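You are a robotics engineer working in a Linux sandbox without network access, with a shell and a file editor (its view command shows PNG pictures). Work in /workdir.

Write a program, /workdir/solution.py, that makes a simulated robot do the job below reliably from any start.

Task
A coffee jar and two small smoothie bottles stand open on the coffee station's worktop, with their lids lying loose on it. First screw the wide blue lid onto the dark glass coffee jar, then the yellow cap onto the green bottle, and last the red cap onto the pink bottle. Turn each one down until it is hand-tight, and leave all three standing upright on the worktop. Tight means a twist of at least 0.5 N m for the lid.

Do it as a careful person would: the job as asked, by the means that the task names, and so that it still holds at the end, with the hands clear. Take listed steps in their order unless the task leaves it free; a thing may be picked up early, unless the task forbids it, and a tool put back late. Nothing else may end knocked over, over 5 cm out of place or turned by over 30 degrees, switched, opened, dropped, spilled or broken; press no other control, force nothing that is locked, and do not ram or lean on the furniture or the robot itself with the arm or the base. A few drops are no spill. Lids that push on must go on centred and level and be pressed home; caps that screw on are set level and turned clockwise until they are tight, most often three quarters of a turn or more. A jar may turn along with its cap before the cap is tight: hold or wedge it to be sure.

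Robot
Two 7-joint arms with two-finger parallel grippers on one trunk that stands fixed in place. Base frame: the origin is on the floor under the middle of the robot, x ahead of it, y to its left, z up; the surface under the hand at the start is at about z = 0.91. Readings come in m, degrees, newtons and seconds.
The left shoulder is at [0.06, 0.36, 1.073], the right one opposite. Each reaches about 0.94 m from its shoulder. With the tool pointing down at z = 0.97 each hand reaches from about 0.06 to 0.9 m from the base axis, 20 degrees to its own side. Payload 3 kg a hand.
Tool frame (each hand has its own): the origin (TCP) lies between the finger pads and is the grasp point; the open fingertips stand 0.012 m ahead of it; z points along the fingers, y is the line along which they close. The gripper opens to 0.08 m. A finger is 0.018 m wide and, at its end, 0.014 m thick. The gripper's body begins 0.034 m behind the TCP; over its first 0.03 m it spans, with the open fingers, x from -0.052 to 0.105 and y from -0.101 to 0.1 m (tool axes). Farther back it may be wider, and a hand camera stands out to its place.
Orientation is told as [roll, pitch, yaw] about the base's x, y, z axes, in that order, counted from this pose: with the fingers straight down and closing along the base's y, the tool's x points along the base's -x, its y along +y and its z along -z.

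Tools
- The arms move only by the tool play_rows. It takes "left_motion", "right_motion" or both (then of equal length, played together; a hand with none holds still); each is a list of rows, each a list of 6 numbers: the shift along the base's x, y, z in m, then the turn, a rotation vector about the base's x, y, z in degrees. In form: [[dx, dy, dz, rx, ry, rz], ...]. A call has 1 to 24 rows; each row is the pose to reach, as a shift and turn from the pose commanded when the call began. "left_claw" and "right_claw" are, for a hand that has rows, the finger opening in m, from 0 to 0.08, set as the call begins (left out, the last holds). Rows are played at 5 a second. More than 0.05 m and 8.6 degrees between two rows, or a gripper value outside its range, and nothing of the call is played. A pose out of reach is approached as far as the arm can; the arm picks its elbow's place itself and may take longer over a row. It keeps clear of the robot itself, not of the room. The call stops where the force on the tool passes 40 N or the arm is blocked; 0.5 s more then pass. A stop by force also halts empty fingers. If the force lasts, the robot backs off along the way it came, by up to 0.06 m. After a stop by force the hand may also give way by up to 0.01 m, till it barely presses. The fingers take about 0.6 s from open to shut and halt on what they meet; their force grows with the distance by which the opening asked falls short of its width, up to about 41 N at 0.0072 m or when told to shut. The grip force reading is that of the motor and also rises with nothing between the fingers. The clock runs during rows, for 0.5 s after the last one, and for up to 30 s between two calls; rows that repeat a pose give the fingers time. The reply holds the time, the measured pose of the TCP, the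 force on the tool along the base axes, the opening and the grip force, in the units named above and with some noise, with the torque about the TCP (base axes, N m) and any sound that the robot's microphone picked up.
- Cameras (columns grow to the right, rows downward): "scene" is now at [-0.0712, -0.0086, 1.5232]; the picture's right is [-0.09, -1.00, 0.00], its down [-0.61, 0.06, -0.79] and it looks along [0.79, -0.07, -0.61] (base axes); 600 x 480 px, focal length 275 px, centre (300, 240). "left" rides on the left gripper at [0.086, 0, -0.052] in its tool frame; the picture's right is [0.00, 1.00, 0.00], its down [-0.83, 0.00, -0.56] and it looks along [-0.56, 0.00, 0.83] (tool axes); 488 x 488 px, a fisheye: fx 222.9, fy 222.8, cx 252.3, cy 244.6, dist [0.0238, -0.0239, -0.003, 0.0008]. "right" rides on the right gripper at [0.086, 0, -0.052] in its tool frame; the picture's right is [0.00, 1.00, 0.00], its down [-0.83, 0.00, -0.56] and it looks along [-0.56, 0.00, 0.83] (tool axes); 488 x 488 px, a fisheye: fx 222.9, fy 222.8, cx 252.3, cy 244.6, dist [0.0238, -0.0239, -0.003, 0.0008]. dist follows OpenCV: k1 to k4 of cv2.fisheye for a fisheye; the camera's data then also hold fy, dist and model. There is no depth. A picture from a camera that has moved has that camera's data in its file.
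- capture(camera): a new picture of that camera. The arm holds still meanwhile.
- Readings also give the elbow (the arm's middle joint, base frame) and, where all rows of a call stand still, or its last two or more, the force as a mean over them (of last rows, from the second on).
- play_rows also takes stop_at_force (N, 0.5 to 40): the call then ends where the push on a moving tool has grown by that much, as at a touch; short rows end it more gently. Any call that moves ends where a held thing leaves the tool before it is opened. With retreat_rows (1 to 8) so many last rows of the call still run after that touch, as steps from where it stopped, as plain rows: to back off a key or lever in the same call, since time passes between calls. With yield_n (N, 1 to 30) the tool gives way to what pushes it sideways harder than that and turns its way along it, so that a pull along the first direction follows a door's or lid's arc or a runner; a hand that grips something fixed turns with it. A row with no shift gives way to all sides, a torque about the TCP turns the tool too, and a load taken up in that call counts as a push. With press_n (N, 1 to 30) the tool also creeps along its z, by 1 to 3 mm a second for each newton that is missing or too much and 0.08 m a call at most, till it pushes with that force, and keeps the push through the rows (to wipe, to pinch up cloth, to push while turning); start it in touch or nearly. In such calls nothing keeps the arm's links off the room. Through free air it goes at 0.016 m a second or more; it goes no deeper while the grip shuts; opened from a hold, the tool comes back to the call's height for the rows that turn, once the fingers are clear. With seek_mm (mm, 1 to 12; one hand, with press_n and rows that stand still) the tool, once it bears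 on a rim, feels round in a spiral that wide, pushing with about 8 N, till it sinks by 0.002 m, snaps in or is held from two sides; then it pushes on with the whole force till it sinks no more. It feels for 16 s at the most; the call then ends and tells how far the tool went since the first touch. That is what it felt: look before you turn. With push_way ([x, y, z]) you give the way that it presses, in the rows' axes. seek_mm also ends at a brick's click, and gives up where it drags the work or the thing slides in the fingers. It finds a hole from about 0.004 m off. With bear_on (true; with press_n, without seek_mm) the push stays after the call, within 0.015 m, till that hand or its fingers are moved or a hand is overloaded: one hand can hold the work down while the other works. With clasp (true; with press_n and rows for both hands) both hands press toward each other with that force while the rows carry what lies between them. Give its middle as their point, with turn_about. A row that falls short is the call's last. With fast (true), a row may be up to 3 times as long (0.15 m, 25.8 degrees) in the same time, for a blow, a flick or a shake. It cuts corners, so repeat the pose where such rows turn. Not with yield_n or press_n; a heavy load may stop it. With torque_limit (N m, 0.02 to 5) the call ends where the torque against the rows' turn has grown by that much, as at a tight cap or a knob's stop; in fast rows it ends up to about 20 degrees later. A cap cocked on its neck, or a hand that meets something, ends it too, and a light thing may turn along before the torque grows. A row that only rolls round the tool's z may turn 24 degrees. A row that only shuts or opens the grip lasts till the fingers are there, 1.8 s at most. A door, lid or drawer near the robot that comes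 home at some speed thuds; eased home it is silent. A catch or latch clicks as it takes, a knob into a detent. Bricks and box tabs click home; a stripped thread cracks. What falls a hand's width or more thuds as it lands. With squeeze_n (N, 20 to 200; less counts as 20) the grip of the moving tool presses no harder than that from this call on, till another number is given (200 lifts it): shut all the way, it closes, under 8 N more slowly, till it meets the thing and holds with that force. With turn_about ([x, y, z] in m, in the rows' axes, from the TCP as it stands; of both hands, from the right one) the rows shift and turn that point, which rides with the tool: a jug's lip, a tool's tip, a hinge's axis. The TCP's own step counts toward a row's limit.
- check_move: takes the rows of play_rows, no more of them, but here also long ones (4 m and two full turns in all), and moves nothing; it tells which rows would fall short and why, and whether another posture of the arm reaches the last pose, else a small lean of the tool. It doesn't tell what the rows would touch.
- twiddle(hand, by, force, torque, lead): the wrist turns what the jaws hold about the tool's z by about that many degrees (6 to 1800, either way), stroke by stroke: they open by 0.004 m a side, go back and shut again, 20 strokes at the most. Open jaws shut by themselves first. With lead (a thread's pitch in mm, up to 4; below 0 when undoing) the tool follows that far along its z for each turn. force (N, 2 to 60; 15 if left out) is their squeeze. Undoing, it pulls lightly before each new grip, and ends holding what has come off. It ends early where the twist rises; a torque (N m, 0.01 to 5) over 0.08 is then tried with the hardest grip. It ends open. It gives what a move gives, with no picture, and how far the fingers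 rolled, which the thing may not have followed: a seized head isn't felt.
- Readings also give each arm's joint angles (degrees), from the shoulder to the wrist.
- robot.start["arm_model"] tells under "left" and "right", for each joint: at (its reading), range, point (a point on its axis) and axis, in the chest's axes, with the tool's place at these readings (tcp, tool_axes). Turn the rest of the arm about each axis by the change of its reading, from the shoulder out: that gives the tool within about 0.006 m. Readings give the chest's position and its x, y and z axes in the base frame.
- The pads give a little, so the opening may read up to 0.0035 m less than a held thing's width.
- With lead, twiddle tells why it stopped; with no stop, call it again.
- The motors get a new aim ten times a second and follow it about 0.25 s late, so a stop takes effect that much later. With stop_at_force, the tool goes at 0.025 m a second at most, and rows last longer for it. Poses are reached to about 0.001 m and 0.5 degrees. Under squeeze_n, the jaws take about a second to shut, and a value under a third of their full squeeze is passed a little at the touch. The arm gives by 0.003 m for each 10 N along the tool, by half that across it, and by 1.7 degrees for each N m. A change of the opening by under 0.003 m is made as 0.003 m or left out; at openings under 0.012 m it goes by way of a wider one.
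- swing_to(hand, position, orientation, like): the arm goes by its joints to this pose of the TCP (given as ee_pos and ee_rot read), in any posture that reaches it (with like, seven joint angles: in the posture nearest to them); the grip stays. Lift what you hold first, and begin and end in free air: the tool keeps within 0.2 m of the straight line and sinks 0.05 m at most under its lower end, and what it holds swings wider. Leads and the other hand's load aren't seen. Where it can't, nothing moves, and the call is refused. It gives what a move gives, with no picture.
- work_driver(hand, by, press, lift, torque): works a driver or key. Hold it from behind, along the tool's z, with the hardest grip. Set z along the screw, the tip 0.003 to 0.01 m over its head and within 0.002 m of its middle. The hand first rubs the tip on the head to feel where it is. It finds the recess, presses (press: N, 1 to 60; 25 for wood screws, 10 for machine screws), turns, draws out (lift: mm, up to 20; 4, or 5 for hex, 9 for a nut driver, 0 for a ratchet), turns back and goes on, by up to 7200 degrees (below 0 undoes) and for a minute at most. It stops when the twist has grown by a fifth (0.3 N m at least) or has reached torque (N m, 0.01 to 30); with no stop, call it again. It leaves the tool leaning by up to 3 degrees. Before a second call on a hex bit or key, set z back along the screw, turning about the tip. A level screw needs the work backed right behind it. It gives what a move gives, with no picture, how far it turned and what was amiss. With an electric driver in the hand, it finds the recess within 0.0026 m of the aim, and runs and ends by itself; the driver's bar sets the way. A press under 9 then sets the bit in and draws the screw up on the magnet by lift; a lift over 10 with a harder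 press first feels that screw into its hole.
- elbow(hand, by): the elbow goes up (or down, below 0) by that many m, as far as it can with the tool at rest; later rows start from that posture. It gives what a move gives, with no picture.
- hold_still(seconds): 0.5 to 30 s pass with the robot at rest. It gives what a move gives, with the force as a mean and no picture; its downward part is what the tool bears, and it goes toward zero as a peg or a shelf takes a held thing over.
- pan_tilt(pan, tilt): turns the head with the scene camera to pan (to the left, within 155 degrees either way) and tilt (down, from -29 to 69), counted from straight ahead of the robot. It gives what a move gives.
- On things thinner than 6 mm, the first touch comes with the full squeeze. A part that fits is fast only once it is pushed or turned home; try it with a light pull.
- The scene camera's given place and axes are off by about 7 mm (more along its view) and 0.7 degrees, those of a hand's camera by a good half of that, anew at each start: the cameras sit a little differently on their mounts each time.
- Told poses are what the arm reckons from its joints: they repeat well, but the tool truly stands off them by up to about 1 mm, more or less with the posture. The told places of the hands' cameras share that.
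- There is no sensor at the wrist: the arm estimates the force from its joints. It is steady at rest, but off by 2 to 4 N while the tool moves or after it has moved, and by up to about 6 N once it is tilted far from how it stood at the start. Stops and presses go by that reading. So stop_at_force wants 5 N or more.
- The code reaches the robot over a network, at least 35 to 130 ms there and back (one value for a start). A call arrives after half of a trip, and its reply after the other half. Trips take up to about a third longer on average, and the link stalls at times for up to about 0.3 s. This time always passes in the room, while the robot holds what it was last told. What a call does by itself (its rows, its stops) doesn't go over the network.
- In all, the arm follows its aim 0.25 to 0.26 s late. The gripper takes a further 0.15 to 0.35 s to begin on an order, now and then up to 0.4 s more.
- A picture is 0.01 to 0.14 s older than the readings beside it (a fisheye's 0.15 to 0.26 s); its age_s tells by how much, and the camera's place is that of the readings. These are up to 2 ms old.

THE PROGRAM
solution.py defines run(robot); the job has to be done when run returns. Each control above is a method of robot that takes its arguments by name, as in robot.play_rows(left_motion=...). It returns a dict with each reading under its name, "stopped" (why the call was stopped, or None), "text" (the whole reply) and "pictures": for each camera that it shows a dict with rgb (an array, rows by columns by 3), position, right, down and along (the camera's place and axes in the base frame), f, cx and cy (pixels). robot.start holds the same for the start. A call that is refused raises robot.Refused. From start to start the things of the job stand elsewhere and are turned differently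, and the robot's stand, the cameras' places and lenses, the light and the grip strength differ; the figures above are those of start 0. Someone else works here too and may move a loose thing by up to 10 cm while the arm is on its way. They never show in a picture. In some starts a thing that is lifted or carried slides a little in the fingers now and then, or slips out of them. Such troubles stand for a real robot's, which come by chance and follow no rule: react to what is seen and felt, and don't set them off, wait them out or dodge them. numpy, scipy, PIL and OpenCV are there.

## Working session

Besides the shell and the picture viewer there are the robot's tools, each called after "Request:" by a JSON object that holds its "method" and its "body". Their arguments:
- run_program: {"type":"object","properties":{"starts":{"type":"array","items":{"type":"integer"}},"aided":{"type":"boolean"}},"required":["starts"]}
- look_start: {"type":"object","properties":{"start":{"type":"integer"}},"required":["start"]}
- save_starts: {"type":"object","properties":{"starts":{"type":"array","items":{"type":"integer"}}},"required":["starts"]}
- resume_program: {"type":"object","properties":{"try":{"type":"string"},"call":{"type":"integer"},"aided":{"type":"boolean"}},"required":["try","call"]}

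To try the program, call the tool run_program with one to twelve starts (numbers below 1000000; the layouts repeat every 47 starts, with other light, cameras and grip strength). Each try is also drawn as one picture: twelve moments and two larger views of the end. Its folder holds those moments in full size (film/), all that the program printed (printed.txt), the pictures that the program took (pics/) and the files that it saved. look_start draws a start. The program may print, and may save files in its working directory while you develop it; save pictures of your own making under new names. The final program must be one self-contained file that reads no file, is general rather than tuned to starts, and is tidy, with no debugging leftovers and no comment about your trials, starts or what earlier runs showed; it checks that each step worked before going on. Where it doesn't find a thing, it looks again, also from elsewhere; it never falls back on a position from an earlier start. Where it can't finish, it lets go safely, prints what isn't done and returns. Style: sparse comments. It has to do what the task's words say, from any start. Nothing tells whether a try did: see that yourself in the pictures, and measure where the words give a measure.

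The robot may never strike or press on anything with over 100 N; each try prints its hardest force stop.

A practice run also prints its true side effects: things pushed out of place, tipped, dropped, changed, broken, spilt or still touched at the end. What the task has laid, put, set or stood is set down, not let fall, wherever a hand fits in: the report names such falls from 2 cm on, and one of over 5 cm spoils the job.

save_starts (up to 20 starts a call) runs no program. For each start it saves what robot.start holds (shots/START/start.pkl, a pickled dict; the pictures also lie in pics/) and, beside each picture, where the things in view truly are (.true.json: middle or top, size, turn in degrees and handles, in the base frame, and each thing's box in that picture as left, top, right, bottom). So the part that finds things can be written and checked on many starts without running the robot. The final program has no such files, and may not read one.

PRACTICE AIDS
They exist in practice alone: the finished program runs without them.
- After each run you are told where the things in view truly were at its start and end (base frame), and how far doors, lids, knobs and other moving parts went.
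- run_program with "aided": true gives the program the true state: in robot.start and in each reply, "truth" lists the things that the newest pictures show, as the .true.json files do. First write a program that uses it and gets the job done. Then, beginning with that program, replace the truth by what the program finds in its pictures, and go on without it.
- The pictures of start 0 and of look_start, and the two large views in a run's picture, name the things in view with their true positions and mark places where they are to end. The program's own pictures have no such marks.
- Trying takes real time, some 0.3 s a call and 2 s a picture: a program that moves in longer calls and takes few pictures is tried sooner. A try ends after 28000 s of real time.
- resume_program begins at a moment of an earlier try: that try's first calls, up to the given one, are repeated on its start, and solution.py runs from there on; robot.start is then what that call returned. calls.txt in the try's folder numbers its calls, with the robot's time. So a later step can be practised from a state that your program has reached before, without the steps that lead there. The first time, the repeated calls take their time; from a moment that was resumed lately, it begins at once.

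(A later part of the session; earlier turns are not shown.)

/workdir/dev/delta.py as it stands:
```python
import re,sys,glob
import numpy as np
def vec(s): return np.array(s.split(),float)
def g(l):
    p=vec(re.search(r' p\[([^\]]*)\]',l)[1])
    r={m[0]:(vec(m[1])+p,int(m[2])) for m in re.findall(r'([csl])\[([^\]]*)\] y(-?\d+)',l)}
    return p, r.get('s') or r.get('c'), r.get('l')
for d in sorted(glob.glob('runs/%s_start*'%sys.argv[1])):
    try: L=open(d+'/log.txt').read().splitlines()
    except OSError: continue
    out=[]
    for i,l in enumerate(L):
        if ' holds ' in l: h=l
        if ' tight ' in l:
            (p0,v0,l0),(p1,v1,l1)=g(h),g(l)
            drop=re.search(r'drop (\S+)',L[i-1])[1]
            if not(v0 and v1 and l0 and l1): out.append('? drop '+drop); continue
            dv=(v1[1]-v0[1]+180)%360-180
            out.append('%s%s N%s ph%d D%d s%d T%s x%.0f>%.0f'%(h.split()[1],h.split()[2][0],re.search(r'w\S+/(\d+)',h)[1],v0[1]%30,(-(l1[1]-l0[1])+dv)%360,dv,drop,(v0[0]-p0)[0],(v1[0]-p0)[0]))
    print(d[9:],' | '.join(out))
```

Request:
{"method": "run_program", "body": {"starts": [2,6,13,14,39,41,42,43,44,45,46,11], "aided": true}}

```text
start 2: the program ran to its end; ended at 753 s after 532 calls; force stops 0; side effects: coffee jar tipped; coffee jar was pushed out of place; picture: runs/044_start2/film.png
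truly, at the start (base frame, m): coffee jar middle [0.815, -0.285, 0.991], turned 12.0 degrees; smoothie bottle middle [0.718, -0.205, 0.984], turned 11.0 degrees; smoothie bottle middle [0.771, 0.105, 0.984], turned -179.0 degrees; lid middle [0.63, 0.05, 0.917], turned 90.0 degrees; pod coffee brewer lid middle [0.916, 0.195, 1.156], turned to -0.0 degrees (shut 0.0, open 100.0); slice of bread middle [0.676, 0.26, 0.923]; side plate middle [0.675, 0.26, 0.92], turned 90.0 degrees; sugar bowl lid middle [0.835, -0.025, 0.986], turned 90.0 degrees; lid middle [0.64, -0.27, 0.923], turned 90.0 degrees; coffee pod middle [0.69, 0.38, 0.928], turned -90.0 degrees; lid middle [0.63, -0.14, 0.917], turned 90.0 degrees; sugar bowl middle [0.835, -0.025, 0.942], turned 90.0 degrees; pod coffee brewer brew button middle [1.016, 0.155, 1.147], slid to -0.0 (shut 0.0, open 0.003); coffee pod middle [0.67, 0.44, 0.928], turned -90.0 degrees; pod coffee brewer power button middle [1.016, 0.235, 1.147], slid to -0.0 (shut 0.0, open 0.003)
truly, at the end (base frame, m): coffee jar middle [0.632, -0.228, 0.95], turned 21.0 degrees; smoothie bottle middle [0.718, -0.205, 0.984], turned 11.0 degrees; smoothie bottle middle [0.771, 0.105, 0.984], turned -179.0 degrees; coffee pod middle [0.67, 0.44, 0.928], turned -90.0 degrees; lid middle [0.657, -0.296, 0.95], turned 20.0 degrees; coffee pod middle [0.69, 0.38, 0.928], turned -90.0 degrees; slice of bread middle [0.676, 0.26, 0.923]; side plate middle [0.675, 0.26, 0.92], turned 90.0 degrees
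truly, parts that move: pod coffee brewer lid turns from 0 (shut) to 100 (open) degrees: -0 at the start, -0 to -0 on the way, -0 at the end; pod coffee brewer brew button slides from 0 (shut) to 3 (open) mm: -0 at the start, -0 to -0 on the way, -0 at the end; pod coffee brewer power button slides from 0 (shut) to 3 (open) mm: -0 at the start, -0 to -0 on the way, -0 at the end; toaster browning dial turns from 0 (shut) to 250 (open) degrees: 100 at the start, 100 to 100 on the way, 100 at the end; toaster lever slides from 0 (shut) to 76 (open) mm: -0 at the start, -0 to -0 on the way, -0 at the end; toaster cancel button slides from 0 (shut) to 2 (open) mm: -0 at the start, -0 to -0 on the way, -0 at the end; kettle lid turns from 0 (shut) to 82 (open) degrees: -0 at the start, -0 to -0 on the way, -0 at the end; kettle switch turns from 0 (shut) to 14 (open) degrees: 0 at the start, 0 to 0 on the way, 0 at the end
Looking again: the coffee jar is not where it was
Looking again: the blue lid is not in sight
Looking again: the blue lid is not in sight
Looking again: the blue lid is not in sight
Looking again: the coffee jar is not in sight
Looking again: the coffee jar is not in sight
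Looking again: the blue lid is not in sight
Looking again: the coffee jar is not in sight
Looking again: the blue lid is not in sight
Looking again: the coffee jar is not in sight
Not done: the blue lid on the coffee jar, the yellow cap on the green bottle, the red cap on the pink bottle

start 6: the program ran to its end; ended at 1113 s after 842 calls; force stops 0; side effects: none; picture: runs/044_start6/film.png
truly, at the start (base frame, m): coffee jar middle [0.735, -0.074, 0.991], turned 76.0 degrees; smoothie bottle middle [0.67, 0.036, 0.984], turned -178.0 degrees; smoothie bottle middle [0.778, 0.188, 0.984], turned 58.0 degrees; lid middle [0.64, -0.17, 0.923], turned 90.0 degrees; lid middle [0.63, -0.04, 0.917], turned 90.0 degrees; pod coffee brewer lid middle [0.916, 0.295, 1.156], turned to -0.0 degrees (shut 0.0, open 100.0); slice of bread middle [0.676, 0.36, 0.923]; side plate middle [0.675, 0.36, 0.92], turned 90.0 degrees; kettle switch middle [0.889, -0.117, 0.948], turned to 0.0 degrees (shut 0.0, open 14.0); kettle lid middle [0.987, -0.065, 1.125], turned to -0.0 degrees (shut 0.0, open 82.0); lid middle [0.63, 0.15, 0.917], turned 90.0 degrees; coffee pod middle [0.69, 0.48, 0.928], turned -90.0 degrees; sugar bowl lid middle [0.835, 0.075, 0.986], turned 90.0 degrees; coffee pod middle [0.67, 0.54, 0.928], turned -90.0 degrees; kettle middle [0.986, -0.093, 1.024], turned -90.0 degrees; sugar bowl middle [0.835, 0.075, 0.942], turned 90.0 degrees
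truly, at the end (base frame, m): coffee jar middle [0.742, -0.084, 0.991], turned 72.0 degrees; smoothie bottle middle [0.664, 0.046, 0.984], turned 179.0 degrees; smoothie bottle middle [0.778, 0.175, 0.984], turned 45.0 degrees; coffee pod middle [0.67, 0.54, 0.928], turned -90.0 degrees; coffee pod middle [0.69, 0.48, 0.928], turned -90.0 degrees; slice of bread middle [0.676, 0.36, 0.923]; side plate middle [0.675, 0.36, 0.92], turned 90.0 degrees
truly, parts that move: pod coffee brewer lid turns from 0 (shut) to 100 (open) degrees: -0 at the start, -0 to -0 on the way, -0 at the end; kettle switch turns from 0 (shut) to 14 (open) degrees: 0 at the start, 0 to 0 on the way, 0 at the end; kettle lid turns from 0 (shut) to 82 (open) degrees: -0 at the start, -0 to -0 on the way, -0 at the end; toaster browning dial turns from 0 (shut) to 250 (open) degrees: 100 at the start, 100 to 100 on the way, 100 at the end; pod coffee brewer power button slides from 0 (shut) to 3 (open) mm: -0 at the start, -0 to -0 on the way, -0 at the end; pod coffee brewer brew button slides from 0 (shut) to 3 (open) mm: -0 at the start, -0 to -0 on the way, -0 at the end; toaster lever slides from 0 (shut) to 76 (open) mm: -0 at the start, -0 to -0 on the way, -0 at the end; toaster cancel button slides from 0 (shut) to 2 (open) mm: -0 at the start, -0 to -0 on the way, -0 at the end

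start 13: the program ran to its end; ended at 1170 s after 872 calls; force stops 0; side effects: none; picture: runs/044_start13/film.png
truly, at the start (base frame, m): coffee jar middle [0.741, -0.086, 0.991], turned 162.0 degrees; smoothie bottle middle [0.669, 0.02, 0.984], turned -20.0 degrees; smoothie bottle middle [0.71, 0.159, 0.984], turned -36.0 degrees; lid middle [0.64, -0.22, 0.923], turned 90.0 degrees; lid middle [0.63, -0.09, 0.917], turned 90.0 degrees; lid middle [0.63, 0.1, 0.917], turned 90.0 degrees; slice of bread middle [0.675, 0.311, 0.923]; side plate middle [0.675, 0.31, 0.92], turned 90.0 degrees; kettle lid middle [0.987, -0.115, 1.125], turned to -0.0 degrees (shut 0.0, open 82.0); kettle switch middle [0.89, -0.167, 0.948], turned to 0.0 degrees (shut 0.0, open 14.0); pod coffee brewer lid middle [0.916, 0.245, 1.156], turned to -0.0 degrees (shut 0.0, open 100.0); sugar bowl lid middle [0.835, 0.025, 0.986], turned 90.0 degrees; coffee pod middle [0.69, 0.43, 0.928], turned -90.0 degrees
truly, at the end (base frame, m): coffee jar middle [0.751, -0.084, 0.991], turned 166.0 degrees; smoothie bottle middle [0.65, 0.022, 0.984], turned -18.0 degrees; smoothie bottle middle [0.697, 0.161, 0.984], turned -47.0 degrees; coffee pod middle [0.67, 0.49, 0.928], turned -90.0 degrees; coffee pod middle [0.69, 0.43, 0.928], turned -90.0 degrees; slice of bread middle [0.675, 0.311, 0.923]; side plate middle [0.675, 0.31, 0.92], turned 90.0 degrees; lid middle [0.697, 0.161, 1.054], turned -162.0 degrees
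truly, parts that move: kettle lid turns from 0 (shut) to 82 (open) degrees: -0 at the start, -0 to -0 on the way, -0 at the end; kettle switch turns from 0 (shut) to 14 (open) degrees: 0 at the start, 0 to 0 on the way, 0 at the end; pod coffee brewer lid turns from 0 (shut) to 100 (open) degrees: -0 at the start, -0 to -0 on the way, -0 at the end; toaster browning dial turns from 0 (shut) to 250 (open) degrees: 100 at the start, 100 to 100 on the way, 100 at the end; pod coffee brewer power button slides from 0 (shut) to 3 (open) mm: -0 at the start, -0 to -0 on the way, -0 at the end; toaster lever slides from 0 (shut) to 76 (open) mm: -0 at the start, -0 to -0 on the way, -0 at the end; pod coffee brewer brew button slides from 0 (shut) to 3 (open) mm: -0 at the start, -0 to -0 on the way, -0 at the end; toaster cancel button slides from 0 (shut) to 2 (open) mm: -0 at the start, -0 to -0 on the way, -0 at the end
Looking again: the coffee jar is not where it was

start 14: the program ran to its end; ended at 1194 s after 908 calls; force stops 0; side effects: none; picture: runs/044_start14/film.png
truly, at the start (base frame, m): coffee jar middle [0.808, -0.305, 0.991], turned 38.0 degrees; smoothie bottle middle [0.712, -0.022, 0.984], turned -11.0 degrees; smoothie bottle middle [0.841, 0.077, 0.984], turned -41.0 degrees; lid middle [0.69, -0.27, 0.923], turned 90.0 degrees; lid middle [0.68, -0.14, 0.917], turned 90.0 degrees; lid middle [0.68, 0.05, 0.917], turned 90.0 degrees
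truly, at the end (base frame, m): coffee jar middle [0.798, -0.295, 0.991], turned 36.0 degrees; smoothie bottle middle [0.716, -0.032, 0.984], turned -15.0 degrees; smoothie bottle middle [0.829, 0.065, 0.984], turned -44.0 degrees; coffee pod middle [0.72, 0.44, 0.928], turned -90.0 degrees; lid middle [0.798, -0.295, 1.063], turned -153.0 degrees; coffee pod middle [0.74, 0.38, 0.928], turned -90.0 degrees
truly, parts that move: pod coffee brewer lid turns from 0 (shut) to 100 (open) degrees: -0 at the start, -0 to -0 on the way, -0 at the end; toaster browning dial turns from 0 (shut) to 250 (open) degrees: 100 at the start, 100 to 100 on the way, 100 at the end; toaster lever slides from 0 (shut) to 76 (open) mm: -0 at the start, -0 to -0 on the way, -0 at the end; toaster cancel button slides from 0 (shut) to 2 (open) mm: -0 at the start, -0 to -0 on the way, -0 at the end; pod coffee brewer power button slides from 0 (shut) to 3 (open) mm: -0 at the start, -0 to -0 on the way, -0 at the end; pod coffee brewer brew button slides from 0 (shut) to 3 (open) mm: -0 at the start, -0 to -0 on the way, -0 at the end; kettle lid turns from 0 (shut) to 82 (open) degrees: -0 at the start, -0 to -0 on the way, -0 at the end; kettle switch turns from 0 (shut) to 14 (open) degrees: 0 at the start, 0 to 0 on the way, 0 at the end

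start 39: the program ran to its end; ended at 1176 s after 874 calls; force stops 0; side effects: none; picture: runs/044_start39/film.png
truly, at the start (base frame, m): coffee jar middle [0.818, -0.231, 0.991], turned 4.0 degrees; smoothie bottle middle [0.791, -0.081, 0.984], turned -78.0 degrees; smoothie bottle middle [0.827, 0.15, 0.984], turned -57.0 degrees; lid middle [0.69, -0.22, 0.923], turned 90.0 degrees; lid middle [0.68, -0.09, 0.917], turned 90.0 degrees; lid middle [0.68, 0.1, 0.917], turned 90.0 degrees
truly, at the end (base frame, m): coffee jar middle [0.803, -0.23, 0.991], turned 1.0 degrees; smoothie bottle middle [0.766, -0.094, 0.984], turned -77.0 degrees; smoothie bottle middle [0.787, 0.161, 0.984], turned -53.0 degrees; coffee pod middle [0.72, 0.49, 0.928], turned -90.0 degrees; coffee pod middle [0.74, 0.43, 0.928], turned -90.0 degrees; slice of bread middle [0.726, 0.31, 0.923]
truly, parts that move: pod coffee brewer lid turns from 0 (shut) to 100 (open) degrees: -0 at the start, -0 to -0 on the way, -0 at the end; toaster browning dial turns from 0 (shut) to 250 (open) degrees: 100 at the start, 100 to 100 on the way, 100 at the end; pod coffee brewer power button slides from 0 (shut) to 3 (open) mm: -0 at the start, -0 to -0 on the way, -0 at the end; toaster lever slides from 0 (shut) to 76 (open) mm: -0 at the start, -0 to -0 on the way, -0 at the end; toaster cancel button slides from 0 (shut) to 2 (open) mm: -0 at the start, -0 to -0 on the way, -0 at the end; pod coffee brewer brew button slides from 0 (shut) to 3 (open) mm: -0 at the start, -0 to -0 on the way, -0 at the end; kettle lid turns from 0 (shut) to 82 (open) degrees: -0 at the start, -0 to -0 on the way, -0 at the end; kettle switch turns from 0 (shut) to 14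 (open) degrees: 0 at the start, 0 to 0 on the way, 0 at the end
Looking again: the right hand was stopped: stopped in row 12 (right hand): the held thing left the tool; the commanded pose is now the measured one

start 41: the program ran to its end; ended at 1074 s after 838 calls; force stops 0; side effects: none; picture: runs/044_start41/film.png
truly, at the start (base frame, m): coffee jar middle [0.761, -0.224, 0.991], turned -77.0 degrees; smoothie bottle middle [0.666, -0.102, 0.984], turned 155.0 degrees; smoothie bottle middle [0.737, 0.113, 0.984], turned 74.0 degrees; pod coffee brewer lid middle [0.866, 0.195, 1.156], turned to -0.0 degrees (shut 0.0, open 100.0); lid middle [0.58, 0.05, 0.917], turned 90.0 degrees; lid middle [0.59, -0.27, 0.923], turned 90.0 degrees; slice of bread middle [0.626, 0.261, 0.923]; side plate middle [0.625, 0.26, 0.92], turned 90.0 degrees; sugar bowl lid middle [0.785, -0.025, 0.986], turned 90.0 degrees; lid middle [0.58, -0.14, 0.917], turned 90.0 degrees; sugar bowl middle [0.785, -0.025, 0.942], turned 90.0 degrees; pod coffee brewer brew button middle [0.966, 0.155, 1.147], slid to -0.0 (shut 0.0, open 0.003); pod coffee brewer power button middle [0.966, 0.235, 1.147], slid to -0.0 (shut 0.0, open 0.003); coffee pod middle [0.64, 0.38, 0.928], turned -90.0 degrees; pod coffee brewer middle [0.928, 0.138, 1.027], turned -90.0 degrees; toaster browning dial middle [0.807, 0.37, 0.948], turned to 100.0 degrees (shut 0.0, open 250.0)
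truly, at the end (base frame, m): coffee jar middle [0.746, -0.219, 0.991], turned -80.0 degrees; smoothie bottle middle [0.661, -0.088, 0.984], turned 150.0 degrees; smoothie bottle middle [0.732, 0.102, 0.984], turned 74.0 degrees; coffee pod middle [0.62, 0.44, 0.928], turned -90.0 degrees; coffee pod middle [0.64, 0.38, 0.928], turned -90.0 degrees; lid middle [0.746, -0.219, 1.063], turned -153.0 degrees; slice of bread middle [0.626, 0.261, 0.923]; side plate middle [0.625, 0.26, 0.92], turned 90.0 degrees
truly, parts that move: pod coffee brewer lid turns from 0 (shut) to 100 (open) degrees: -0 at the start, -0 to -0 on the way, -0 at the end; pod coffee brewer brew button slides from 0 (shut) to 3 (open) mm: -0 at the start, -0 to -0 on the way, -0 at the end; pod coffee brewer power button slides from 0 (shut) to 3 (open) mm: -0 at the start, -0 to -0 on the way, -0 at the end; toaster browning dial turns from 0 (shut) to 250 (open) degrees: 100 at the start, 100 to 100 on the way, 100 at the end; toaster lever slides from 0 (shut) to 76 (open) mm: -0 at the start, -0 to -0 on the way, -0 at the end; toaster cancel button slides from 0 (shut) to 2 (open) mm: -0 at the start, -0 to -0 on the way, -0 at the end; kettle lid turns from 0 (shut) to 82 (open) degrees: -0 at the start, -0 to -0 on the way, -0 at the end; kettle switch turns from 0 (shut) to 14 (open) degrees: 0 at the start, 0 to 0 on the way, 0 at the end

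start 42: the program ran to its end; ended at 990 s after 720 calls; force stops 0; side effects: smoothie bottle tipped; smoothie bottle was pushed out of place; picture: runs/044_start42/film.png
truly, at the start (base frame, m): coffee jar middle [0.746, -0.159, 0.991], turned -154.0 degrees; smoothie bottle middle [0.6, -0.041, 0.984], turned -22.0 degrees; smoothie bottle middle [0.782, 0.125, 0.984], turned -126.0 degrees; lid middle [0.64, -0.27, 0.923], turned 90.0 degrees; lid middle [0.63, -0.14, 0.917], turned 90.0 degrees; pod coffee brewer lid middle [0.916, 0.195, 1.156], turned to -0.0 degrees (shut 0.0, open 100.0); slice of bread middle [0.676, 0.261, 0.923]; side plate middle [0.675, 0.26, 0.92], turned 90.0 degrees; coffee pod middle [0.69, 0.38, 0.928], turned -90.0 degrees; kettle switch middle [0.89, -0.217, 0.948], turned to 0.0 degrees (shut 0.0, open 14.0); lid middle [0.63, 0.05, 0.917], turned 90.0 degrees; kettle lid middle [0.987, -0.165, 1.125], turned to -0.0 degrees (shut 0.0, open 82.0); coffee pod middle [0.67, 0.44, 0.928], turned -90.0 degrees; sugar bowl lid middle [0.835, -0.025, 0.986], turned 90.0 degrees
truly, at the end (base frame, m): coffee jar middle [0.746, -0.16, 0.991], turned -163.0 degrees; smoothie bottle middle [0.534, 0.099, 0.028], turned -161.0 degrees; smoothie bottle middle [0.782, 0.125, 0.984], turned -126.0 degrees; coffee pod middle [0.67, 0.44, 0.928], turned -90.0 degrees; coffee pod middle [0.69, 0.38, 0.928], turned -90.0 degrees; slice of bread middle [0.676, 0.261, 0.923]; side plate middle [0.676, 0.261, 0.92], turned 88.0 degrees
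truly, parts that move: pod coffee brewer lid turns from 0 (shut) to 100 (open) degrees: -0 at the start, -0 to -0 on the way, -0 at the end; kettle switch turns from 0 (shut) to 14 (open) degrees: 0 at the start, 0 to 0 on the way, 0 at the end; kettle lid turns from 0 (shut) to 82 (open) degrees: -0 at the start, -0 to -0 on the way, -0 at the end; toaster browning dial turns from 0 (shut) to 250 (open) degrees: 100 at the start, 100 to 100 on the way, 100 at the end; toaster lever slides from 0 (shut) to 76 (open) mm: -0 at the start, -0 to -0 on the way, -0 at the end; pod coffee brewer power button slides from 0 (shut) to 3 (open) mm: -0 at the start, -0 to -0 on the way, -0 at the end; pod coffee brewer brew button slides from 0 (shut) to 3 (open) mm: -0 at the start, -0 to -0 on the way, -0 at the end; toaster cancel button slides from 0 (shut) to 2 (open) mm: -0 at the start, -0 to -0 on the way, -0 at the end
Looking again: the yellow cap did not go onto the green bottle
Looking again: the green bottle is not in sight
Looking again: the green bottle is not in sight
Looking again: the green bottle is not in sight
Looking again: the green bottle is not in sight
Looking again: the green bottle is not in sight
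Looking again: the green bottle is not in sight
Looking again: the green bottle is not in sight
Looking again: the green bottle is not in sight
Looking again: the green bottle is not in sight
Not done: the yellow cap on the green bottle, the red cap on the pink bottle

start 43: the program ran to its end; ended at 1418 s after 1061 calls; force stops 0; side effects: none; picture: runs/044_start43/film.png
truly, at the start (base frame, m): coffee jar middle [0.786, -0.227, 0.991], turned -64.0 degrees; smoothie bottle middle [0.609, 0.03, 0.984], turned -100.0 degrees; smoothie bottle middle [0.782, 0.114, 0.984], turned -98.0 degrees; pod coffee brewer lid middle [0.916, 0.245, 1.156], turned to -0.0 degrees (shut 0.0, open 100.0); lid middle [0.64, -0.22, 0.923], turned 90.0 degrees; slice of bread middle [0.675, 0.311, 0.923]; lid middle [0.63, -0.09, 0.917], turned 90.0 degrees; side plate middle [0.675, 0.31, 0.92], turned 90.0 degrees; lid middle [0.63, 0.1, 0.917], turned 90.0 degrees; coffee pod middle [0.69, 0.43, 0.928], turned -90.0 degrees; kettle switch middle [0.89, -0.167, 0.948], turned to 0.0 degrees (shut 0.0, open 14.0); kettle lid middle [0.987, -0.115, 1.125], turned to -0.0 degrees (shut 0.0, open 82.0); sugar bowl lid middle [0.835, 0.025, 0.986], turned 90.0 degrees; pod coffee brewer brew button middle [1.016, 0.205, 1.147], slid to -0.0 (shut 0.0, open 0.003); pod coffee brewer power button middle [1.016, 0.285, 1.147], slid to -0.0 (shut 0.0, open 0.003); coffee pod middle [0.67, 0.49, 0.928], turned -90.0 degrees
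truly, at the end (base frame, m): coffee jar middle [0.773, -0.22, 0.991], turned -72.0 degrees; smoothie bottle middle [0.62, 0.044, 0.984], turned -105.0 degrees; smoothie bottle middle [0.769, 0.115, 0.984], turned -105.0 degrees; coffee pod middle [0.67, 0.49, 0.928], turned -90.0 degrees; coffee pod middle [0.69, 0.43, 0.928], turned -90.0 degrees; slice of bread middle [0.675, 0.311, 0.923]; side plate middle [0.675, 0.31, 0.92], turned 90.0 degrees; lid middle [0.773, -0.22, 1.063], turned -162.0 degrees
truly, parts that move: pod coffee brewer lid turns from 0 (shut) to 100 (open) degrees: -0 at the start, -0 to -0 on the way, -0 at the end; kettle switch turns from 0 (shut) to 14 (open) degrees: 0 at the start, 0 to 0 on the way, 0 at the end; kettle lid turns from 0 (shut) to 82 (open) degrees: -0 at the start, -0 to -0 on the way, -0 at the end; pod coffee brewer brew button slides from 0 (shut) to 3 (open) mm: -0 at the start, -0 to -0 on the way, -0 at the end; pod coffee brewer power button slides from 0 (shut) to 3 (open) mm: -0 at the start, -0 to -0 on the way, -0 at the end; toaster browning dial turns from 0 (shut) to 250 (open) degrees: 100 at the start, 100 to 100 on the way, 100 at the end; toaster lever slides from 0 (shut) to 76 (open) mm: -0 at the start, -0 to -0 on the way, -0 at the end; toaster cancel button slides from 0 (shut) to 2 (open) mm: -0 at the start, -0 to -0 on the way, -0 at the end
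Looking again: the right hand was stopped: stopped in row 16 (right hand): the held thing left the tool; the commanded pose is now the measured one
Looking again: the red cap lay upside down

start 44: the program ran to its end; ended at 1303 s after 938 calls; force stops 0; side effects: none; picture: runs/044_start44/film.png
truly, at the start (base frame, m): coffee jar middle [0.779, -0.151, 0.991], turned 25.0 degrees; smoothie bottle middle [0.713, -0.008, 0.984], turned 14.0 degrees; smoothie bottle middle [0.793, 0.145, 0.984], turned -140.0 degrees; lid middle [0.64, -0.22, 0.923], turned 90.0 degrees; lid middle [0.63, 0.1, 0.917], turned 90.0 degrees; lid middle [0.63, -0.09, 0.917], turned 90.0 degrees; slice of bread middle [0.675, 0.311, 0.923]; pod coffee brewer lid middle [0.916, 0.245, 1.156], turned to -0.0 degrees (shut 0.0, open 100.0); side plate middle [0.675, 0.31, 0.92], turned 90.0 degrees; sugar bowl lid middle [0.835, 0.025, 0.986], turned 90.0 degrees; coffee pod middle [0.69, 0.43, 0.928], turned -90.0 degrees; sugar bowl middle [0.835, 0.025, 0.942], turned 90.0 degrees; coffee pod middle [0.67, 0.49, 0.928], turned -90.0 degrees; pod coffee brewer brew button middle [1.016, 0.205, 1.147], slid to -0.0 (shut 0.0, open 0.003)
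truly, at the end (base frame, m): coffee jar middle [0.773, -0.141, 0.991], turned 17.0 degrees; smoothie bottle middle [0.712, 0.009, 0.984], turned 14.0 degrees; smoothie bottle middle [0.784, 0.147, 0.984], turned -136.0 degrees; coffee pod middle [0.67, 0.49, 0.928], turned -90.0 degrees; coffee pod middle [0.69, 0.43, 0.928], turned -90.0 degrees; slice of bread middle [0.675, 0.311, 0.923]; side plate middle [0.675, 0.31, 0.92], turned 90.0 degrees
truly, parts that move: pod coffee brewer lid turns from 0 (shut) to 100 (open) degrees: -0 at the start, -0 to -0 on the way, 0 at the end; pod coffee brewer brew button slides from 0 (shut) to 3 (open) mm: -0 at the start, -0 to -0 on the way, -0 at the end; toaster browning dial turns from 0 (shut) to 250 (open) degrees: 100 at the start, 100 to 100 on the way, 100 at the end; toaster lever slides from 0 (shut) to 76 (open) mm: -0 at the start, -0 to -0 on the way, -0 at the end; pod coffee brewer power button slides from 0 (shut) to 3 (open) mm: -0 at the start, -0 to -0 on the way, -0 at the end; toaster cancel button slides from 0 (shut) to 2 (open) mm: -0 at the start, -0 to -0 on the way, -0 at the end; kettle lid turns from 0 (shut) to 82 (open) degrees: -0 at the start, -0 to -0 on the way, -0 at the end; kettle switch turns from 0 (shut) to 14 (open) degrees: 0 at the start, 0 to 0 on the way, 0 at the end
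Looking again: the left hand was stopped: stopped in row 12 (left hand): the held thing left the tool; the commanded pose is now the measured one
Looking again: the fingers did not get down round the green bottle

start 45: the program ran to its end; ended at 1248 s after 925 calls; force stops 0; side effects: none; picture: runs/044_start45/film.png
truly, at the start (base frame, m): coffee jar middle [0.761, -0.222, 0.991], turned 19.0 degrees; smoothie bottle middle [0.674, -0.048, 0.984], turned -136.0 degrees; smoothie bottle middle [0.796, 0.083, 0.984], turned 169.0 degrees; pod coffee brewer lid middle [0.916, 0.195, 1.156], turned to -0.0 degrees (shut 0.0, open 100.0); lid middle [0.64, -0.27, 0.923], turned 90.0 degrees; lid middle [0.63, -0.14, 0.917], turned 90.0 degrees; slice of bread middle [0.676, 0.261, 0.923]; side plate middle [0.675, 0.26, 0.92], turned 90.0 degrees; lid middle [0.63, 0.05, 0.917], turned 90.0 degrees; coffee pod middle [0.69, 0.38, 0.928], turned -90.0 degrees; pod coffee brewer power button middle [1.016, 0.235, 1.147], slid to -0.0 (shut 0.0, open 0.003); pod coffee brewer brew button middle [1.016, 0.155, 1.147], slid to -0.0 (shut 0.0, open 0.003); coffee pod middle [0.67, 0.44, 0.928], turned -90.0 degrees; toaster browning dial middle [0.857, 0.37, 0.948], turned to 100.0 degrees (shut 0.0, open 250.0); sugar bowl lid middle [0.835, -0.025, 0.986], turned 90.0 degrees
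truly, at the end (base frame, m): coffee jar middle [0.754, -0.23, 0.991], turned 14.0 degrees; smoothie bottle middle [0.685, -0.036, 0.984], turned -136.0 degrees; smoothie bottle middle [0.785, 0.076, 0.984], turned 166.0 degrees; coffee pod middle [0.67, 0.44, 0.928], turned -90.0 degrees; coffee pod middle [0.69, 0.38, 0.928], turned -90.0 degrees; lid middle [0.754, -0.23, 1.063], turned -155.0 degrees; slice of bread middle [0.676, 0.261, 0.923]; side plate middle [0.675, 0.26, 0.92], turned 90.0 degrees
truly, parts that move: pod coffee brewer lid turns from 0 (shut) to 100 (open) degrees: -0 at the start, -0 to -0 on the way, -0 at the end; pod coffee brewer power button slides from 0 (shut) to 3 (open) mm: -0 at the start, -0 to -0 on the way, -0 at the end; pod coffee brewer brew button slides from 0 (shut) to 3 (open) mm: -0 at the start, -0 to -0 on the way, -0 at the end; toaster browning dial turns from 0 (shut) to 250 (open) degrees: 100 at the start, 100 to 100 on the way, 100 at the end; toaster lever slides from 0 (shut) to 76 (open) mm: -0 at the start, -0 to -0 on the way, -0 at the end; toaster cancel button slides from 0 (shut) to 2 (open) mm: -0 at the start, -0 to -0 on the way, -0 at the end; kettle lid turns from 0 (shut) to 82 (open) degrees: -0 at the start, -0 to -0 on the way, -0 at the end; kettle switch turns from 0 (shut) to 14 (open) degrees: 0 at the start, 0 to 0 on the way, 0 at the end

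start 46: the program ran to its end; ended at 1061 s after 806 calls; force stops 0; side effects: none; picture: runs/044_start46/film.png
truly, at the start (base frame, m): coffee jar middle [0.779, -0.22, 0.991], turned -92.0 degrees; smoothie bottle middle [0.666, -0.067, 0.984], turned 15.0 degrees; smoothie bottle middle [0.822, 0.105, 0.984], turned 68.0 degrees; lid middle [0.68, 0.05, 0.917], turned 90.0 degrees; slice of bread middle [0.726, 0.261, 0.923]; side plate middle [0.725, 0.26, 0.92], turned 90.0 degrees; lid middle [0.69, -0.27, 0.923], turned 90.0 degrees
truly, at the end (base frame, m): coffee jar middle [0.771, -0.228, 0.991], turned -104.0 degrees; smoothie bottle middle [0.661, -0.05, 0.984], turned 14.0 degrees; smoothie bottle middle [0.825, 0.09, 0.984], turned 68.0 degrees; coffee pod middle [0.72, 0.44, 0.928], turned -90.0 degrees; lid middle [0.771, -0.228, 1.063], turned -161.0 degrees; coffee pod middle [0.74, 0.38, 0.928], turned -90.0 degrees
truly, parts that move: pod coffee brewer lid turns from 0 (shut) to 100 (open) degrees: -0 at the start, -0 to -0 on the way, -0 at the end; toaster browning dial turns from 0 (shut) to 250 (open) degrees: 100 at the start, 100 to 100 on the way, 100 at the end; toaster lever slides from 0 (shut) to 76 (open) mm: -0 at the start, -0 to -0 on the way, -0 at the end; toaster cancel button slides from 0 (shut) to 2 (open) mm: -0 at the start, -0 to -0 on the way, -0 at the end; pod coffee brewer power button slides from 0 (shut) to 3 (open) mm: -0 at the start, -0 to -0 on the way, -0 at the end; pod coffee brewer brew button slides from 0 (shut) to 3 (open) mm: -0 at the start, -0 to -0 on the way, -0 at the end; kettle lid turns from 0 (shut) to 82 (open) degrees: -0 at the start, -0 to -0 on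 the way, -0 at the end; kettle switch turns from 0 (shut) to 14 (open) degrees: 0 at the start, 0 to 0 on the way, 0 at the end

start 11: the program ran to its end; ended at 1163 s after 868 calls; force stops 0; side effects: none; picture: runs/044_start11/film.png
truly, at the start (base frame, m): coffee jar middle [0.809, -0.131, 0.991], turned 168.0 degrees; smoothie bottle middle [0.631, 0.034, 0.984], turned 157.0 degrees; smoothie bottle middle [0.761, 0.212, 0.984], turned 156.0 degrees; lid middle [0.64, -0.17, 0.923], turned 90.0 degrees; lid middle [0.63, -0.04, 0.917], turned 90.0 degrees; lid middle [0.63, 0.15, 0.917], turned 90.0 degrees; kettle switch middle [0.889, -0.117, 0.948], turned to 0.0 degrees (shut 0.0, open 14.0); kettle lid middle [0.987, -0.065, 1.125], turned to -0.0 degrees (shut 0.0, open 82.0)
truly, at the end (base frame, m): coffee jar middle [0.781, -0.131, 0.991], turned 165.0 degrees; smoothie bottle middle [0.625, 0.044, 0.984], turned 158.0 degrees; smoothie bottle middle [0.753, 0.202, 0.984], turned 157.0 degrees; coffee pod middle [0.67, 0.54, 0.928], turned -90.0 degrees; coffee pod middle [0.69, 0.48, 0.928], turned -90.0 degrees; slice of bread middle [0.676, 0.36, 0.923]; side plate middle [0.675, 0.36, 0.92], turned 90.0 degrees; lid middle [0.753, 0.202, 1.054], turned -180.0 degrees
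truly, parts that move: kettle switch turns from 0 (shut) to 14 (open) degrees: 0 at the start, 0 to 0 on the way, 0 at the end; kettle lid turns from 0 (shut) to 82 (open) degrees: -0 at the start, -0 to -0 on the way, -0 at the end; pod coffee brewer lid turns from 0 (shut) to 100 (open) degrees: -0 at the start, -0 to -0 on the way, -0 at the end; toaster browning dial turns from 0 (shut) to 250 (open) degrees: 100 at the start, 100 to 100 on the way, 100 at the end; pod coffee brewer power button slides from 0 (shut) to 3 (open) mm: -0 at the start, -0 to -0 on the way, -0 at the end; pod coffee brewer brew button slides from 0 (shut) to 3 (open) mm: -0 at the start, -0 to -0 on the way, -0 at the end; toaster lever slides from 0 (shut) to 76 (open) mm: -0 at the start, -0 to -0 on the way, -0 at the end; toaster cancel button slides from 0 (shut) to 2 (open) mm: -0 at the start, -0 to -0 on the way, -0 at the end
```

```bash
cd /workdir; head -n 60 runs/044_start2/log.txt | cut -c1-260 | grep -v "^     eyes [0-9]* .* second" | head -50
```

```text
   plan coffee jar 146 None
     eyes 10 cof [812.5 -284.5] sight [3.4 0.4] 0.13 0.02 0.0 
  81 r cof took p[815.6 -284.6 1062.9] F[-0.1 -1.8 0.8] w58.1/37 c[-0.6 -0.4 -70.9] y12 t0
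-5.2 -5.4 -6.0 -5.3 -5.7 -6.3 -5.9 -6.4 -4.7 -5.5 -5.3 -5.8 -5.0 -5.8 -4.8 -5.3 -5.6 -6.1 -5.2 -5.5 -5.3 -5.9 -4.0 -5.2 -5.0 -5.7 -4.9 -5.3 -6.0 -5.4 -4.1 -4.8 -4.9 -5.9 -5.3 -6.4 -6.2 -5.4 -4.4 -4.8 -4.5  128 r cof carried p[627.2 -64.7 1062.7] F[-0.5 -0.9 0.
   plan coffee jar 19 None
     eyes 11 cof [628 -64] sight [0.4 0.4] 0.29 0.01 0.0 
 143 r cof pinpoint [626.5 -64] p[628 -63.8 1118.9] F[0 -0.9 -0.3] w79.6/0 c[-1 -0.2 -127.9] y15 t0
     eyes 15 blu [640 -269.5] sight [-0.4 0.4] 1.0 0.05 0.01 
     eyes 16 blu [639.6 -269.1] sight [0 0] 0.97 0.01 0.04 
 167 r blu took p[639.6 -269.5 928.6] F[-0.5 -0.2 -0.1] w65.2/22 l[0.4 -0.5 -5.6] y90 t0
     eyes 17 cof [626.5 -64] sight [-2.9 -0.7] 0.28 0.01 0.0 
 172 r blu over p[626.4 -64.3 1119.3] F[0.5 -0.5 -0.3] w65.2/22 c[0.6 0.3 -128.3] y15 t0 l[0.6 -0.7 -5.3] y60 t0
 181 r cof hop [-0.9 3.5] 0.1 p[625.6 -60.5 1091.7] F[-0.1 0.8 0.5] w65.2/22 
 190 r cof hop [-0.2 -0.1] -19.5 p[626.3 -64.1 1072.1] F[-0.3 -1.5 1.2] w65.2/22 
 192 r cof laid p[626.3 -64.1 1072.1] F[0.1 -1.6 1.1] w80.0/0 c[0.7 0.1 -81.1] y15 t0 l[0.7 0.1 -6.1] y60 t0
     eyes 18 cof [626.5 -64] sight [0.4 -0.4] 0.64 0.01 0.0 
 206 r cof pinpoint [625.8 -64] p[626.5 -64.6 1119.1] F[-1.1 -1.9 -0.2] w80.0/0 c[0.5 0.6 -128.1] y15 t0 l[0.5 0.6 -53.1] y60 t0
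     eyes 22 cof [625.8 -64] sight [1 -2.2] 0.43 0.02 0.0 
 232 l cof holds p[617.8 -64.2 972.9] F[1.3 -0.5 -0.4] w71.4/37 c[9.2 -0.8 19.1] y15 t0 l[9.2 -0.8 94.1] y60 t0
10:0.17 20:0.06 30:0.06 40:0.13 50:0.17 60:0.05 70:0.13 80:0.09 90:0.13 100:0.19 110:0.17  255 r blu stroke drop 0.17 p[626.2 -64.4 1069.9] F[-0.4 -0.2 1.2] w80.0/0 
120:-0.05 130:-0.10 140:-0.22 150:-0.20 160:-0.26 170:-0.22 180:-0.19 190:-0.23 200:-0.28 210:-0.21 220:-0.16  277 r blu stroke drop 0.01 p[626.2 -64.5 1069.7] F[0.2 -1 0.7] w80.0/0 
230:0.09 240:0.07 250:0.29 253:0.34 256:0.40 259:0.44 262:0.43 265:0.52 268:0.65 271:0.63 274:0.60 277:1.11 280:1.27  299 r blu stroke drop 1.03 p[626.7 -63.8 1069] F[0.3 -0.3 0] w79.6/0 
 299 r blu tight 280 p[626.7 -63.8 1069] F[0.3 -0.3 0] w79.6/0 c[-0.7 -1.2 -77] y15 t0 l[-0.7 -1.2 -5] y150 t0
 304 l cof x opened pull -0.8 p[617.7 -64.2 973.3] F[1 1 -1.1] w80.0/0 c[9.3 -0.8 18.7] y15 t0 l[8.3 -0.8 90.7] y150 t0
     eyes 23 cof [625.8 -64] sight [8.5 8.6] 0.0 0.66 0.0 
     eyes 24 cof [625.8 -64] sight [33.5 30.4] 0.0 0.75 0.0 
Looking again: the coffee jar is not where it was
Looking again: the blue lid is not in sight
Looking again: the blue lid is not in sight
Looking again: the blue lid is not in sight
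Looking again: the coffee jar is not in sight
Looking again: the coffee jar is not in sight
```

```bash
cd /workdir; grep -n "did not go onto" runs/044_start42/log.txt; grep -v "^     eyes [0-9]* .* second" runs/044_start42/log.txt | awk '/did not go onto/{f=1} {print} f&&n++>5{exit}' | tail -n 32 | cut -c1-250; python dev/delta.py 044
```

```text
67:Looking again: the yellow cap did not go onto the green bottle
   plan green bottle 230 ('coffee jar', array([0.744, -0.16]))
     eyes 25 cof [627.3 -63.3] sight [-0.4 1.9] 0.65 0.01 0.0 
 401 r cof took p[627 -61.1 1069.5] F[-2.3 -0.3 0.7] w64.4/40 c[3 -0.9 -77.5] y-164 t1 l[3 0.1 -5.5] y-154 t1
-5.5 -4.3 -3.5 -5.1 -4.7 -5.3 -4.7 -4.3 -4.6 -4.5 1.4  414 r cof carried DRAG None p[707.9 -112.7 1077.9] F[-0.1 -2 2.1] w65.4/1 c[3.1 -0.3 -85.9] y-163 t0 l[3.1 -0.3 -13.9] y-153 t0
 418 r cof carried p[707.8 -104.6 1077.9] F[-0.9 1 -1.1] w79.6/0 c[2.2 -0.4 -86.9] y-163 t0 l[2.2 -0.4 -14.9] y-154 t0
   plan green bottle 202 ('coffee jar', array([0.744, -0.16]))
     eyes 26 cof [708 -104] sight [-0.8 -1.1] 0.66 0.01 0.0 
 434 r cof took p[707.1 -105.6 1069.6] F[-0.6 -0.1 1.5] w64.4/40 c[2.9 0.6 -77.6] y-163 t0 l[2.9 0.6 -6.6] y-154 t0
-5.9 -6.7 -4.4 -6.5 -6.6 -5.8 -5.7  446 r cof carried p[743.2 -160 1069.9] F[-0.2 0.8 2.7] w80.0/0 c[2.8 0 -78.9] y-163 t0 l[2.8 0 -6.9] y-153 t0
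   plan green bottle 44 None
     eyes 27 gre [724 12] sight [-1.9 -0.4] 0.53 0.0 0.0 
 463 l gre took p[722.2 11.5 1055.8] F[1.6 -1.5 -0.6] w34.6/40 s[-1.2 -0.5 -71.8] y-22 t0
-3.9 -3.2 -3.2 -3.0 -2.7 -2.9 -2.2 -3.0 -3.0 -3.2 -2.9 -2.9 -3.2 -2.7 -4.0 -3.1 -2.9  485 l gre carried p[632.3 116.2 1055.1] F[0.6 -1.1 -1.5] w62.5/0 s[-0.3 -1.2 -71.1] y-22 t0
   plan green bottle 10 None
     eyes 28 gre [632 116] sight [1.5 0] 0.42 0.0 0.0 
 507 r gre pinpoint [633.1 116] p[632.3 116.5 1119.3] F[0.4 0.4 -0.3] w80.0/0 s[-0.3 -1.5 -135.3] y-22 t0
     eyes 32 yel [629.7 -139.6] sight [0.8 0] 1.0 0.0 0.02 
     eyes 33 yel [630.5 -139.6] sight [-1.1 0.4] 1.0 0.0 0.02 
 532 r yel took p[629.5 -139 923.6] F[0.5 0.9 1.2] w40.1/20 l[0.5 0 -5.6] y90 t0
     eyes 34 gre [633.1 116] sight [0 1.1] 0.51 0.0 0.0 
 537 r yel over p[633.2 115.7 1119.7] F[-0.2 0.2 1.1] w40.1/19 s[-1.2 -0.7 -135.7] y-22 t0 l[-0.2 -0.7 -5.7] y90 t1
 546 r gre hop [-0.2 3.9] 0.1 p[632.9 119.9 1071.7] F[1.8 0.7 0.6] w40.1/20 
 550 r gre hop [-0.2 0.2] -0.1 p[632.9 116.2 1071.5] F[1.1 1.1 0.8] w40.1/20 
 555 r gre hop [0.8 -0.5] 0.0 p[633.9 115.5 1071.6] F[0.9 1.2 1.2] w40.1/20 
 560 r gre hop [-1.7 -0.5] -8.6 p[631.4 115.5 1063] F[0 2.5 7.1] w40.1/20 
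Looking again: the yellow cap did not go onto the green bottle
Looking again: the green bottle is not in sight
Looking again: the green bottle is not in sight
Looking again: the green bottle is not in sight
Looking again: the green bottle is not in sight
Looking again: the green bottle is not in sight
Looking again: the green bottle is not in sight
start11 lc N39 ph18 D271 s-3 T1.29 x8>8 | rg N39 ph8 D270 s0 T1.29 x7>6 | rp N39 ph7 D269 s0 T0.94 x7>7
start13 lc N38 ph13 D270 s-1 T0.79 x6>10 | rg N38 ph11 D270 s0 T1.04 x8>8 | rp N38 ph24 D270 s-11 T1.27 x8>7
start14 lc N45 ph9 D270 s1 T1.61 x7>7 | lg N44 ph22 D270 s-7 T1.14 x6>8 | lp N45 ph18 D270 s-3 T1.02 x6>7
start2 lc N37 ph15 D270 s0 T1.03 x9>8
start39 lc N39 ph4 D270 s-3 T1.87 x9>8 | lg N39 ph13 D269 s0 T0.71 x7>7 | rp N39 ph7 D268 s0 T1.20 x7>7
start41 lc N32 ph13 D270 s0 T1.61 x7>8 | rg N32 ph5 D270 s-5 T0.78 x6>6 | lp N32 ph15 D271 s0 T0.91 x7>7
start42 lc N40 ph23 D270 s-7 T1.56 x6>10
start43 lc N26 ph26 D271 s-9 T0.59 x7>9 | rg N26 ph17 D270 s-2 T1.07 x6>7 | rp N25 ph20 D270 s-5 T0.87 x7>7
start44 lc N34 ph26 D270 s-10 T0.61 x9>10 | rg N33 ph14 D269 s0 T0.75 x9>8 | rp N34 ph14 D264 s0 T0.85 x8>8
start45 lc N38 ph19 D269 s-7 T1.68 x7>8 | lg N38 ph14 D270 s0 T1.26 x8>8 | lp N38 ph18 D270 s-3 T0.96 x9>8
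start46 lc N37 ph28 D270 s-13 T0.72 x8>13 | rg N36 ph15 D269 s-1 T1.04 x7>7 | lp N37 ph8 D270 s0 T1.11 x7>7
start6 lc N34 ph15 D270 s-3 T1.60 x8>6 | rg N34 ph2 D270 s-2 T0.95 x7>7 | rp N33 ph29 D269 s-15 T1.01 x7>7
```

```bash
cd /workdir; awk '$2>=298 && $2<=340' runs/044_start2/calls.txt | cut -c1-150; ls runs/044_start2/ runs/044_start2/film; ls runs/044_start2/pics | head -80 | tr '\n' ' '; cat dev/lk.py; echo; awk '$2>=550 && $2<=600' runs/044_start42/calls.txt | cut -c1-150 | tr '\n' ';'
```

```text
218 299.0 s play_rows
219 299.1 s capture
220 300.0 s play_rows
221 302.2 s play_rows
222 304.2 s play_rows
223 304.3 s capture
224 306.7 s play_rows
225 308.3 s play_rows
226 313.0 s play_rows
227 314.4 s play_rows
228 318.4 s play_rows
229 319.8 s play_rows
230 320.9 s hold_still
231 321.0 s capture
232 323.4 s play_rows
233 324.5 s hold_still
234 324.6 s capture
235 326.4 s play_rows
236 329.5 s swing_to
237 332.9 s play_rows
238 334.0 s hold_still
239 334.1 s capture
240 335.5 s play_rows
241 336.6 s hold_still
242 336.7 s capture
runs/044_start2/:
calls.txt
film
film.png
log.txt
looks.pkl
pics
printed.txt
solution.py

runs/044_start2/film:
00_0s.png
01_23s.png
02_81s.png
03_103s.png
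04_143s.png
05_181s.png
06_254s.png
07_313s.png
08_434s.png
09_542s.png
10_705s.png
11_753s.png
000_left.json 000_left.png 000_right.json 000_right.png 000_scene.json 000_scene.png 006_left.json 006_left.png 010_left.json 010_left.png 014_left.json 014_left.png 017_left.json 017_left.png 021_left.json 021_left.png 026_right.json 026_right.png 029_right.json 029_right.png 033_right.json 033_right.png 036_right.json 036_right.png 040_right.json 040_right.png 045_right.json 045_right.png 055_right.json 055_right.png 108_right.json 108_right.png 111_right.json 111_right.png 114_right.json 114_right.png 118_right.json 118_right.png 122_right.json 122_right.png 123_right.json 123_right.png 126_right.json 126_right.png 131_right.json 131_right.png 140_right.json 140_right.png 144_right.json 144_right.png 145_right.json 145_right.png 163_right.json 163_right.png 166_right.json 166_right.png 169_right.json 169_right.png 173_right.json 173_right.png 176_right.json 176_right.png 177_right.json 177_right.png 183_left.json 183_left.png 194_left.json 194_left.png 252_right.json 252_right.png 256_left.json 256_left.png 265_left.json 265_left.png 268_left.json 268_left.png 274_left.json 274_left.png 277_left.json 277_left.png exec(open('/workdir/dev/vt.py').read())
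for f in ('p_2plan','p_3eyes'): exec(open(f'/workdir/dev/{f}.py').read())
def looks(d):
    V=[]
    with open(d+'/looks.pkl','rb') as f:
        while True:
            try: v=pickle.load(f)
            except EOFError: break
            v['pic']['rgb']=cv2.imdecode(v['pic']['rgb'],1)
            w=View(v['pic'],v['mount'],FakeHand(v['rd'],v['cam'])); w.rd,w.truth,w.cam,w.things=v['rd'],v['truth'],v['cam'],v['things']; w.pos=np.array(v['rd'][v['cam']+'_ee_pos']); V.append(w)
    return V
def crop(v,p,half=60,sc=2):
    c=np.round(v.pixels(np.array(p))).astype(int); im=np.pad(v.rgb,((half,half),(half,half),(0,0)))
    return cv2.resize(gam(im[c[1]:c[1]+2*half,c[0]:c[0]+2*half]),None,fx=sc,fy=sc,interpolation=cv2.INTER_CUBIC)

409 550.5 s play_rows;410 551.3 s play_rows;411 552.1 s play_rows;412 552.9 s play_rows;413 553.6 s play_rows;414 555.3 s play_rows;415 556.1 s play_rows;416 556.8 s play_rows;417 559.6 s play_rows;418 563.3 s play_rows;419 567.1 s play_rows;420 570.9 s play_rows;421 573.6 s play_rows;422 575.4 s play_rows;423 577.2 s play_rows;424 581.5 s play_rows;425 584.1 s play_rows;426 585.1 s hold_still;427 585.2 s capture;428 586.8 s play_rows;429 587.8 s hold_still;430 587.9 s capture;431 591.9 s play_rows;432 592.9 s hold_still;433 593.0 s capture;434 595.1 s play_rows;435 596.2 s hold_still;436 596.2 s capture;437 598.6 s play_rows;438 599.7 s hold_still;439 599.7 s capture;
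```

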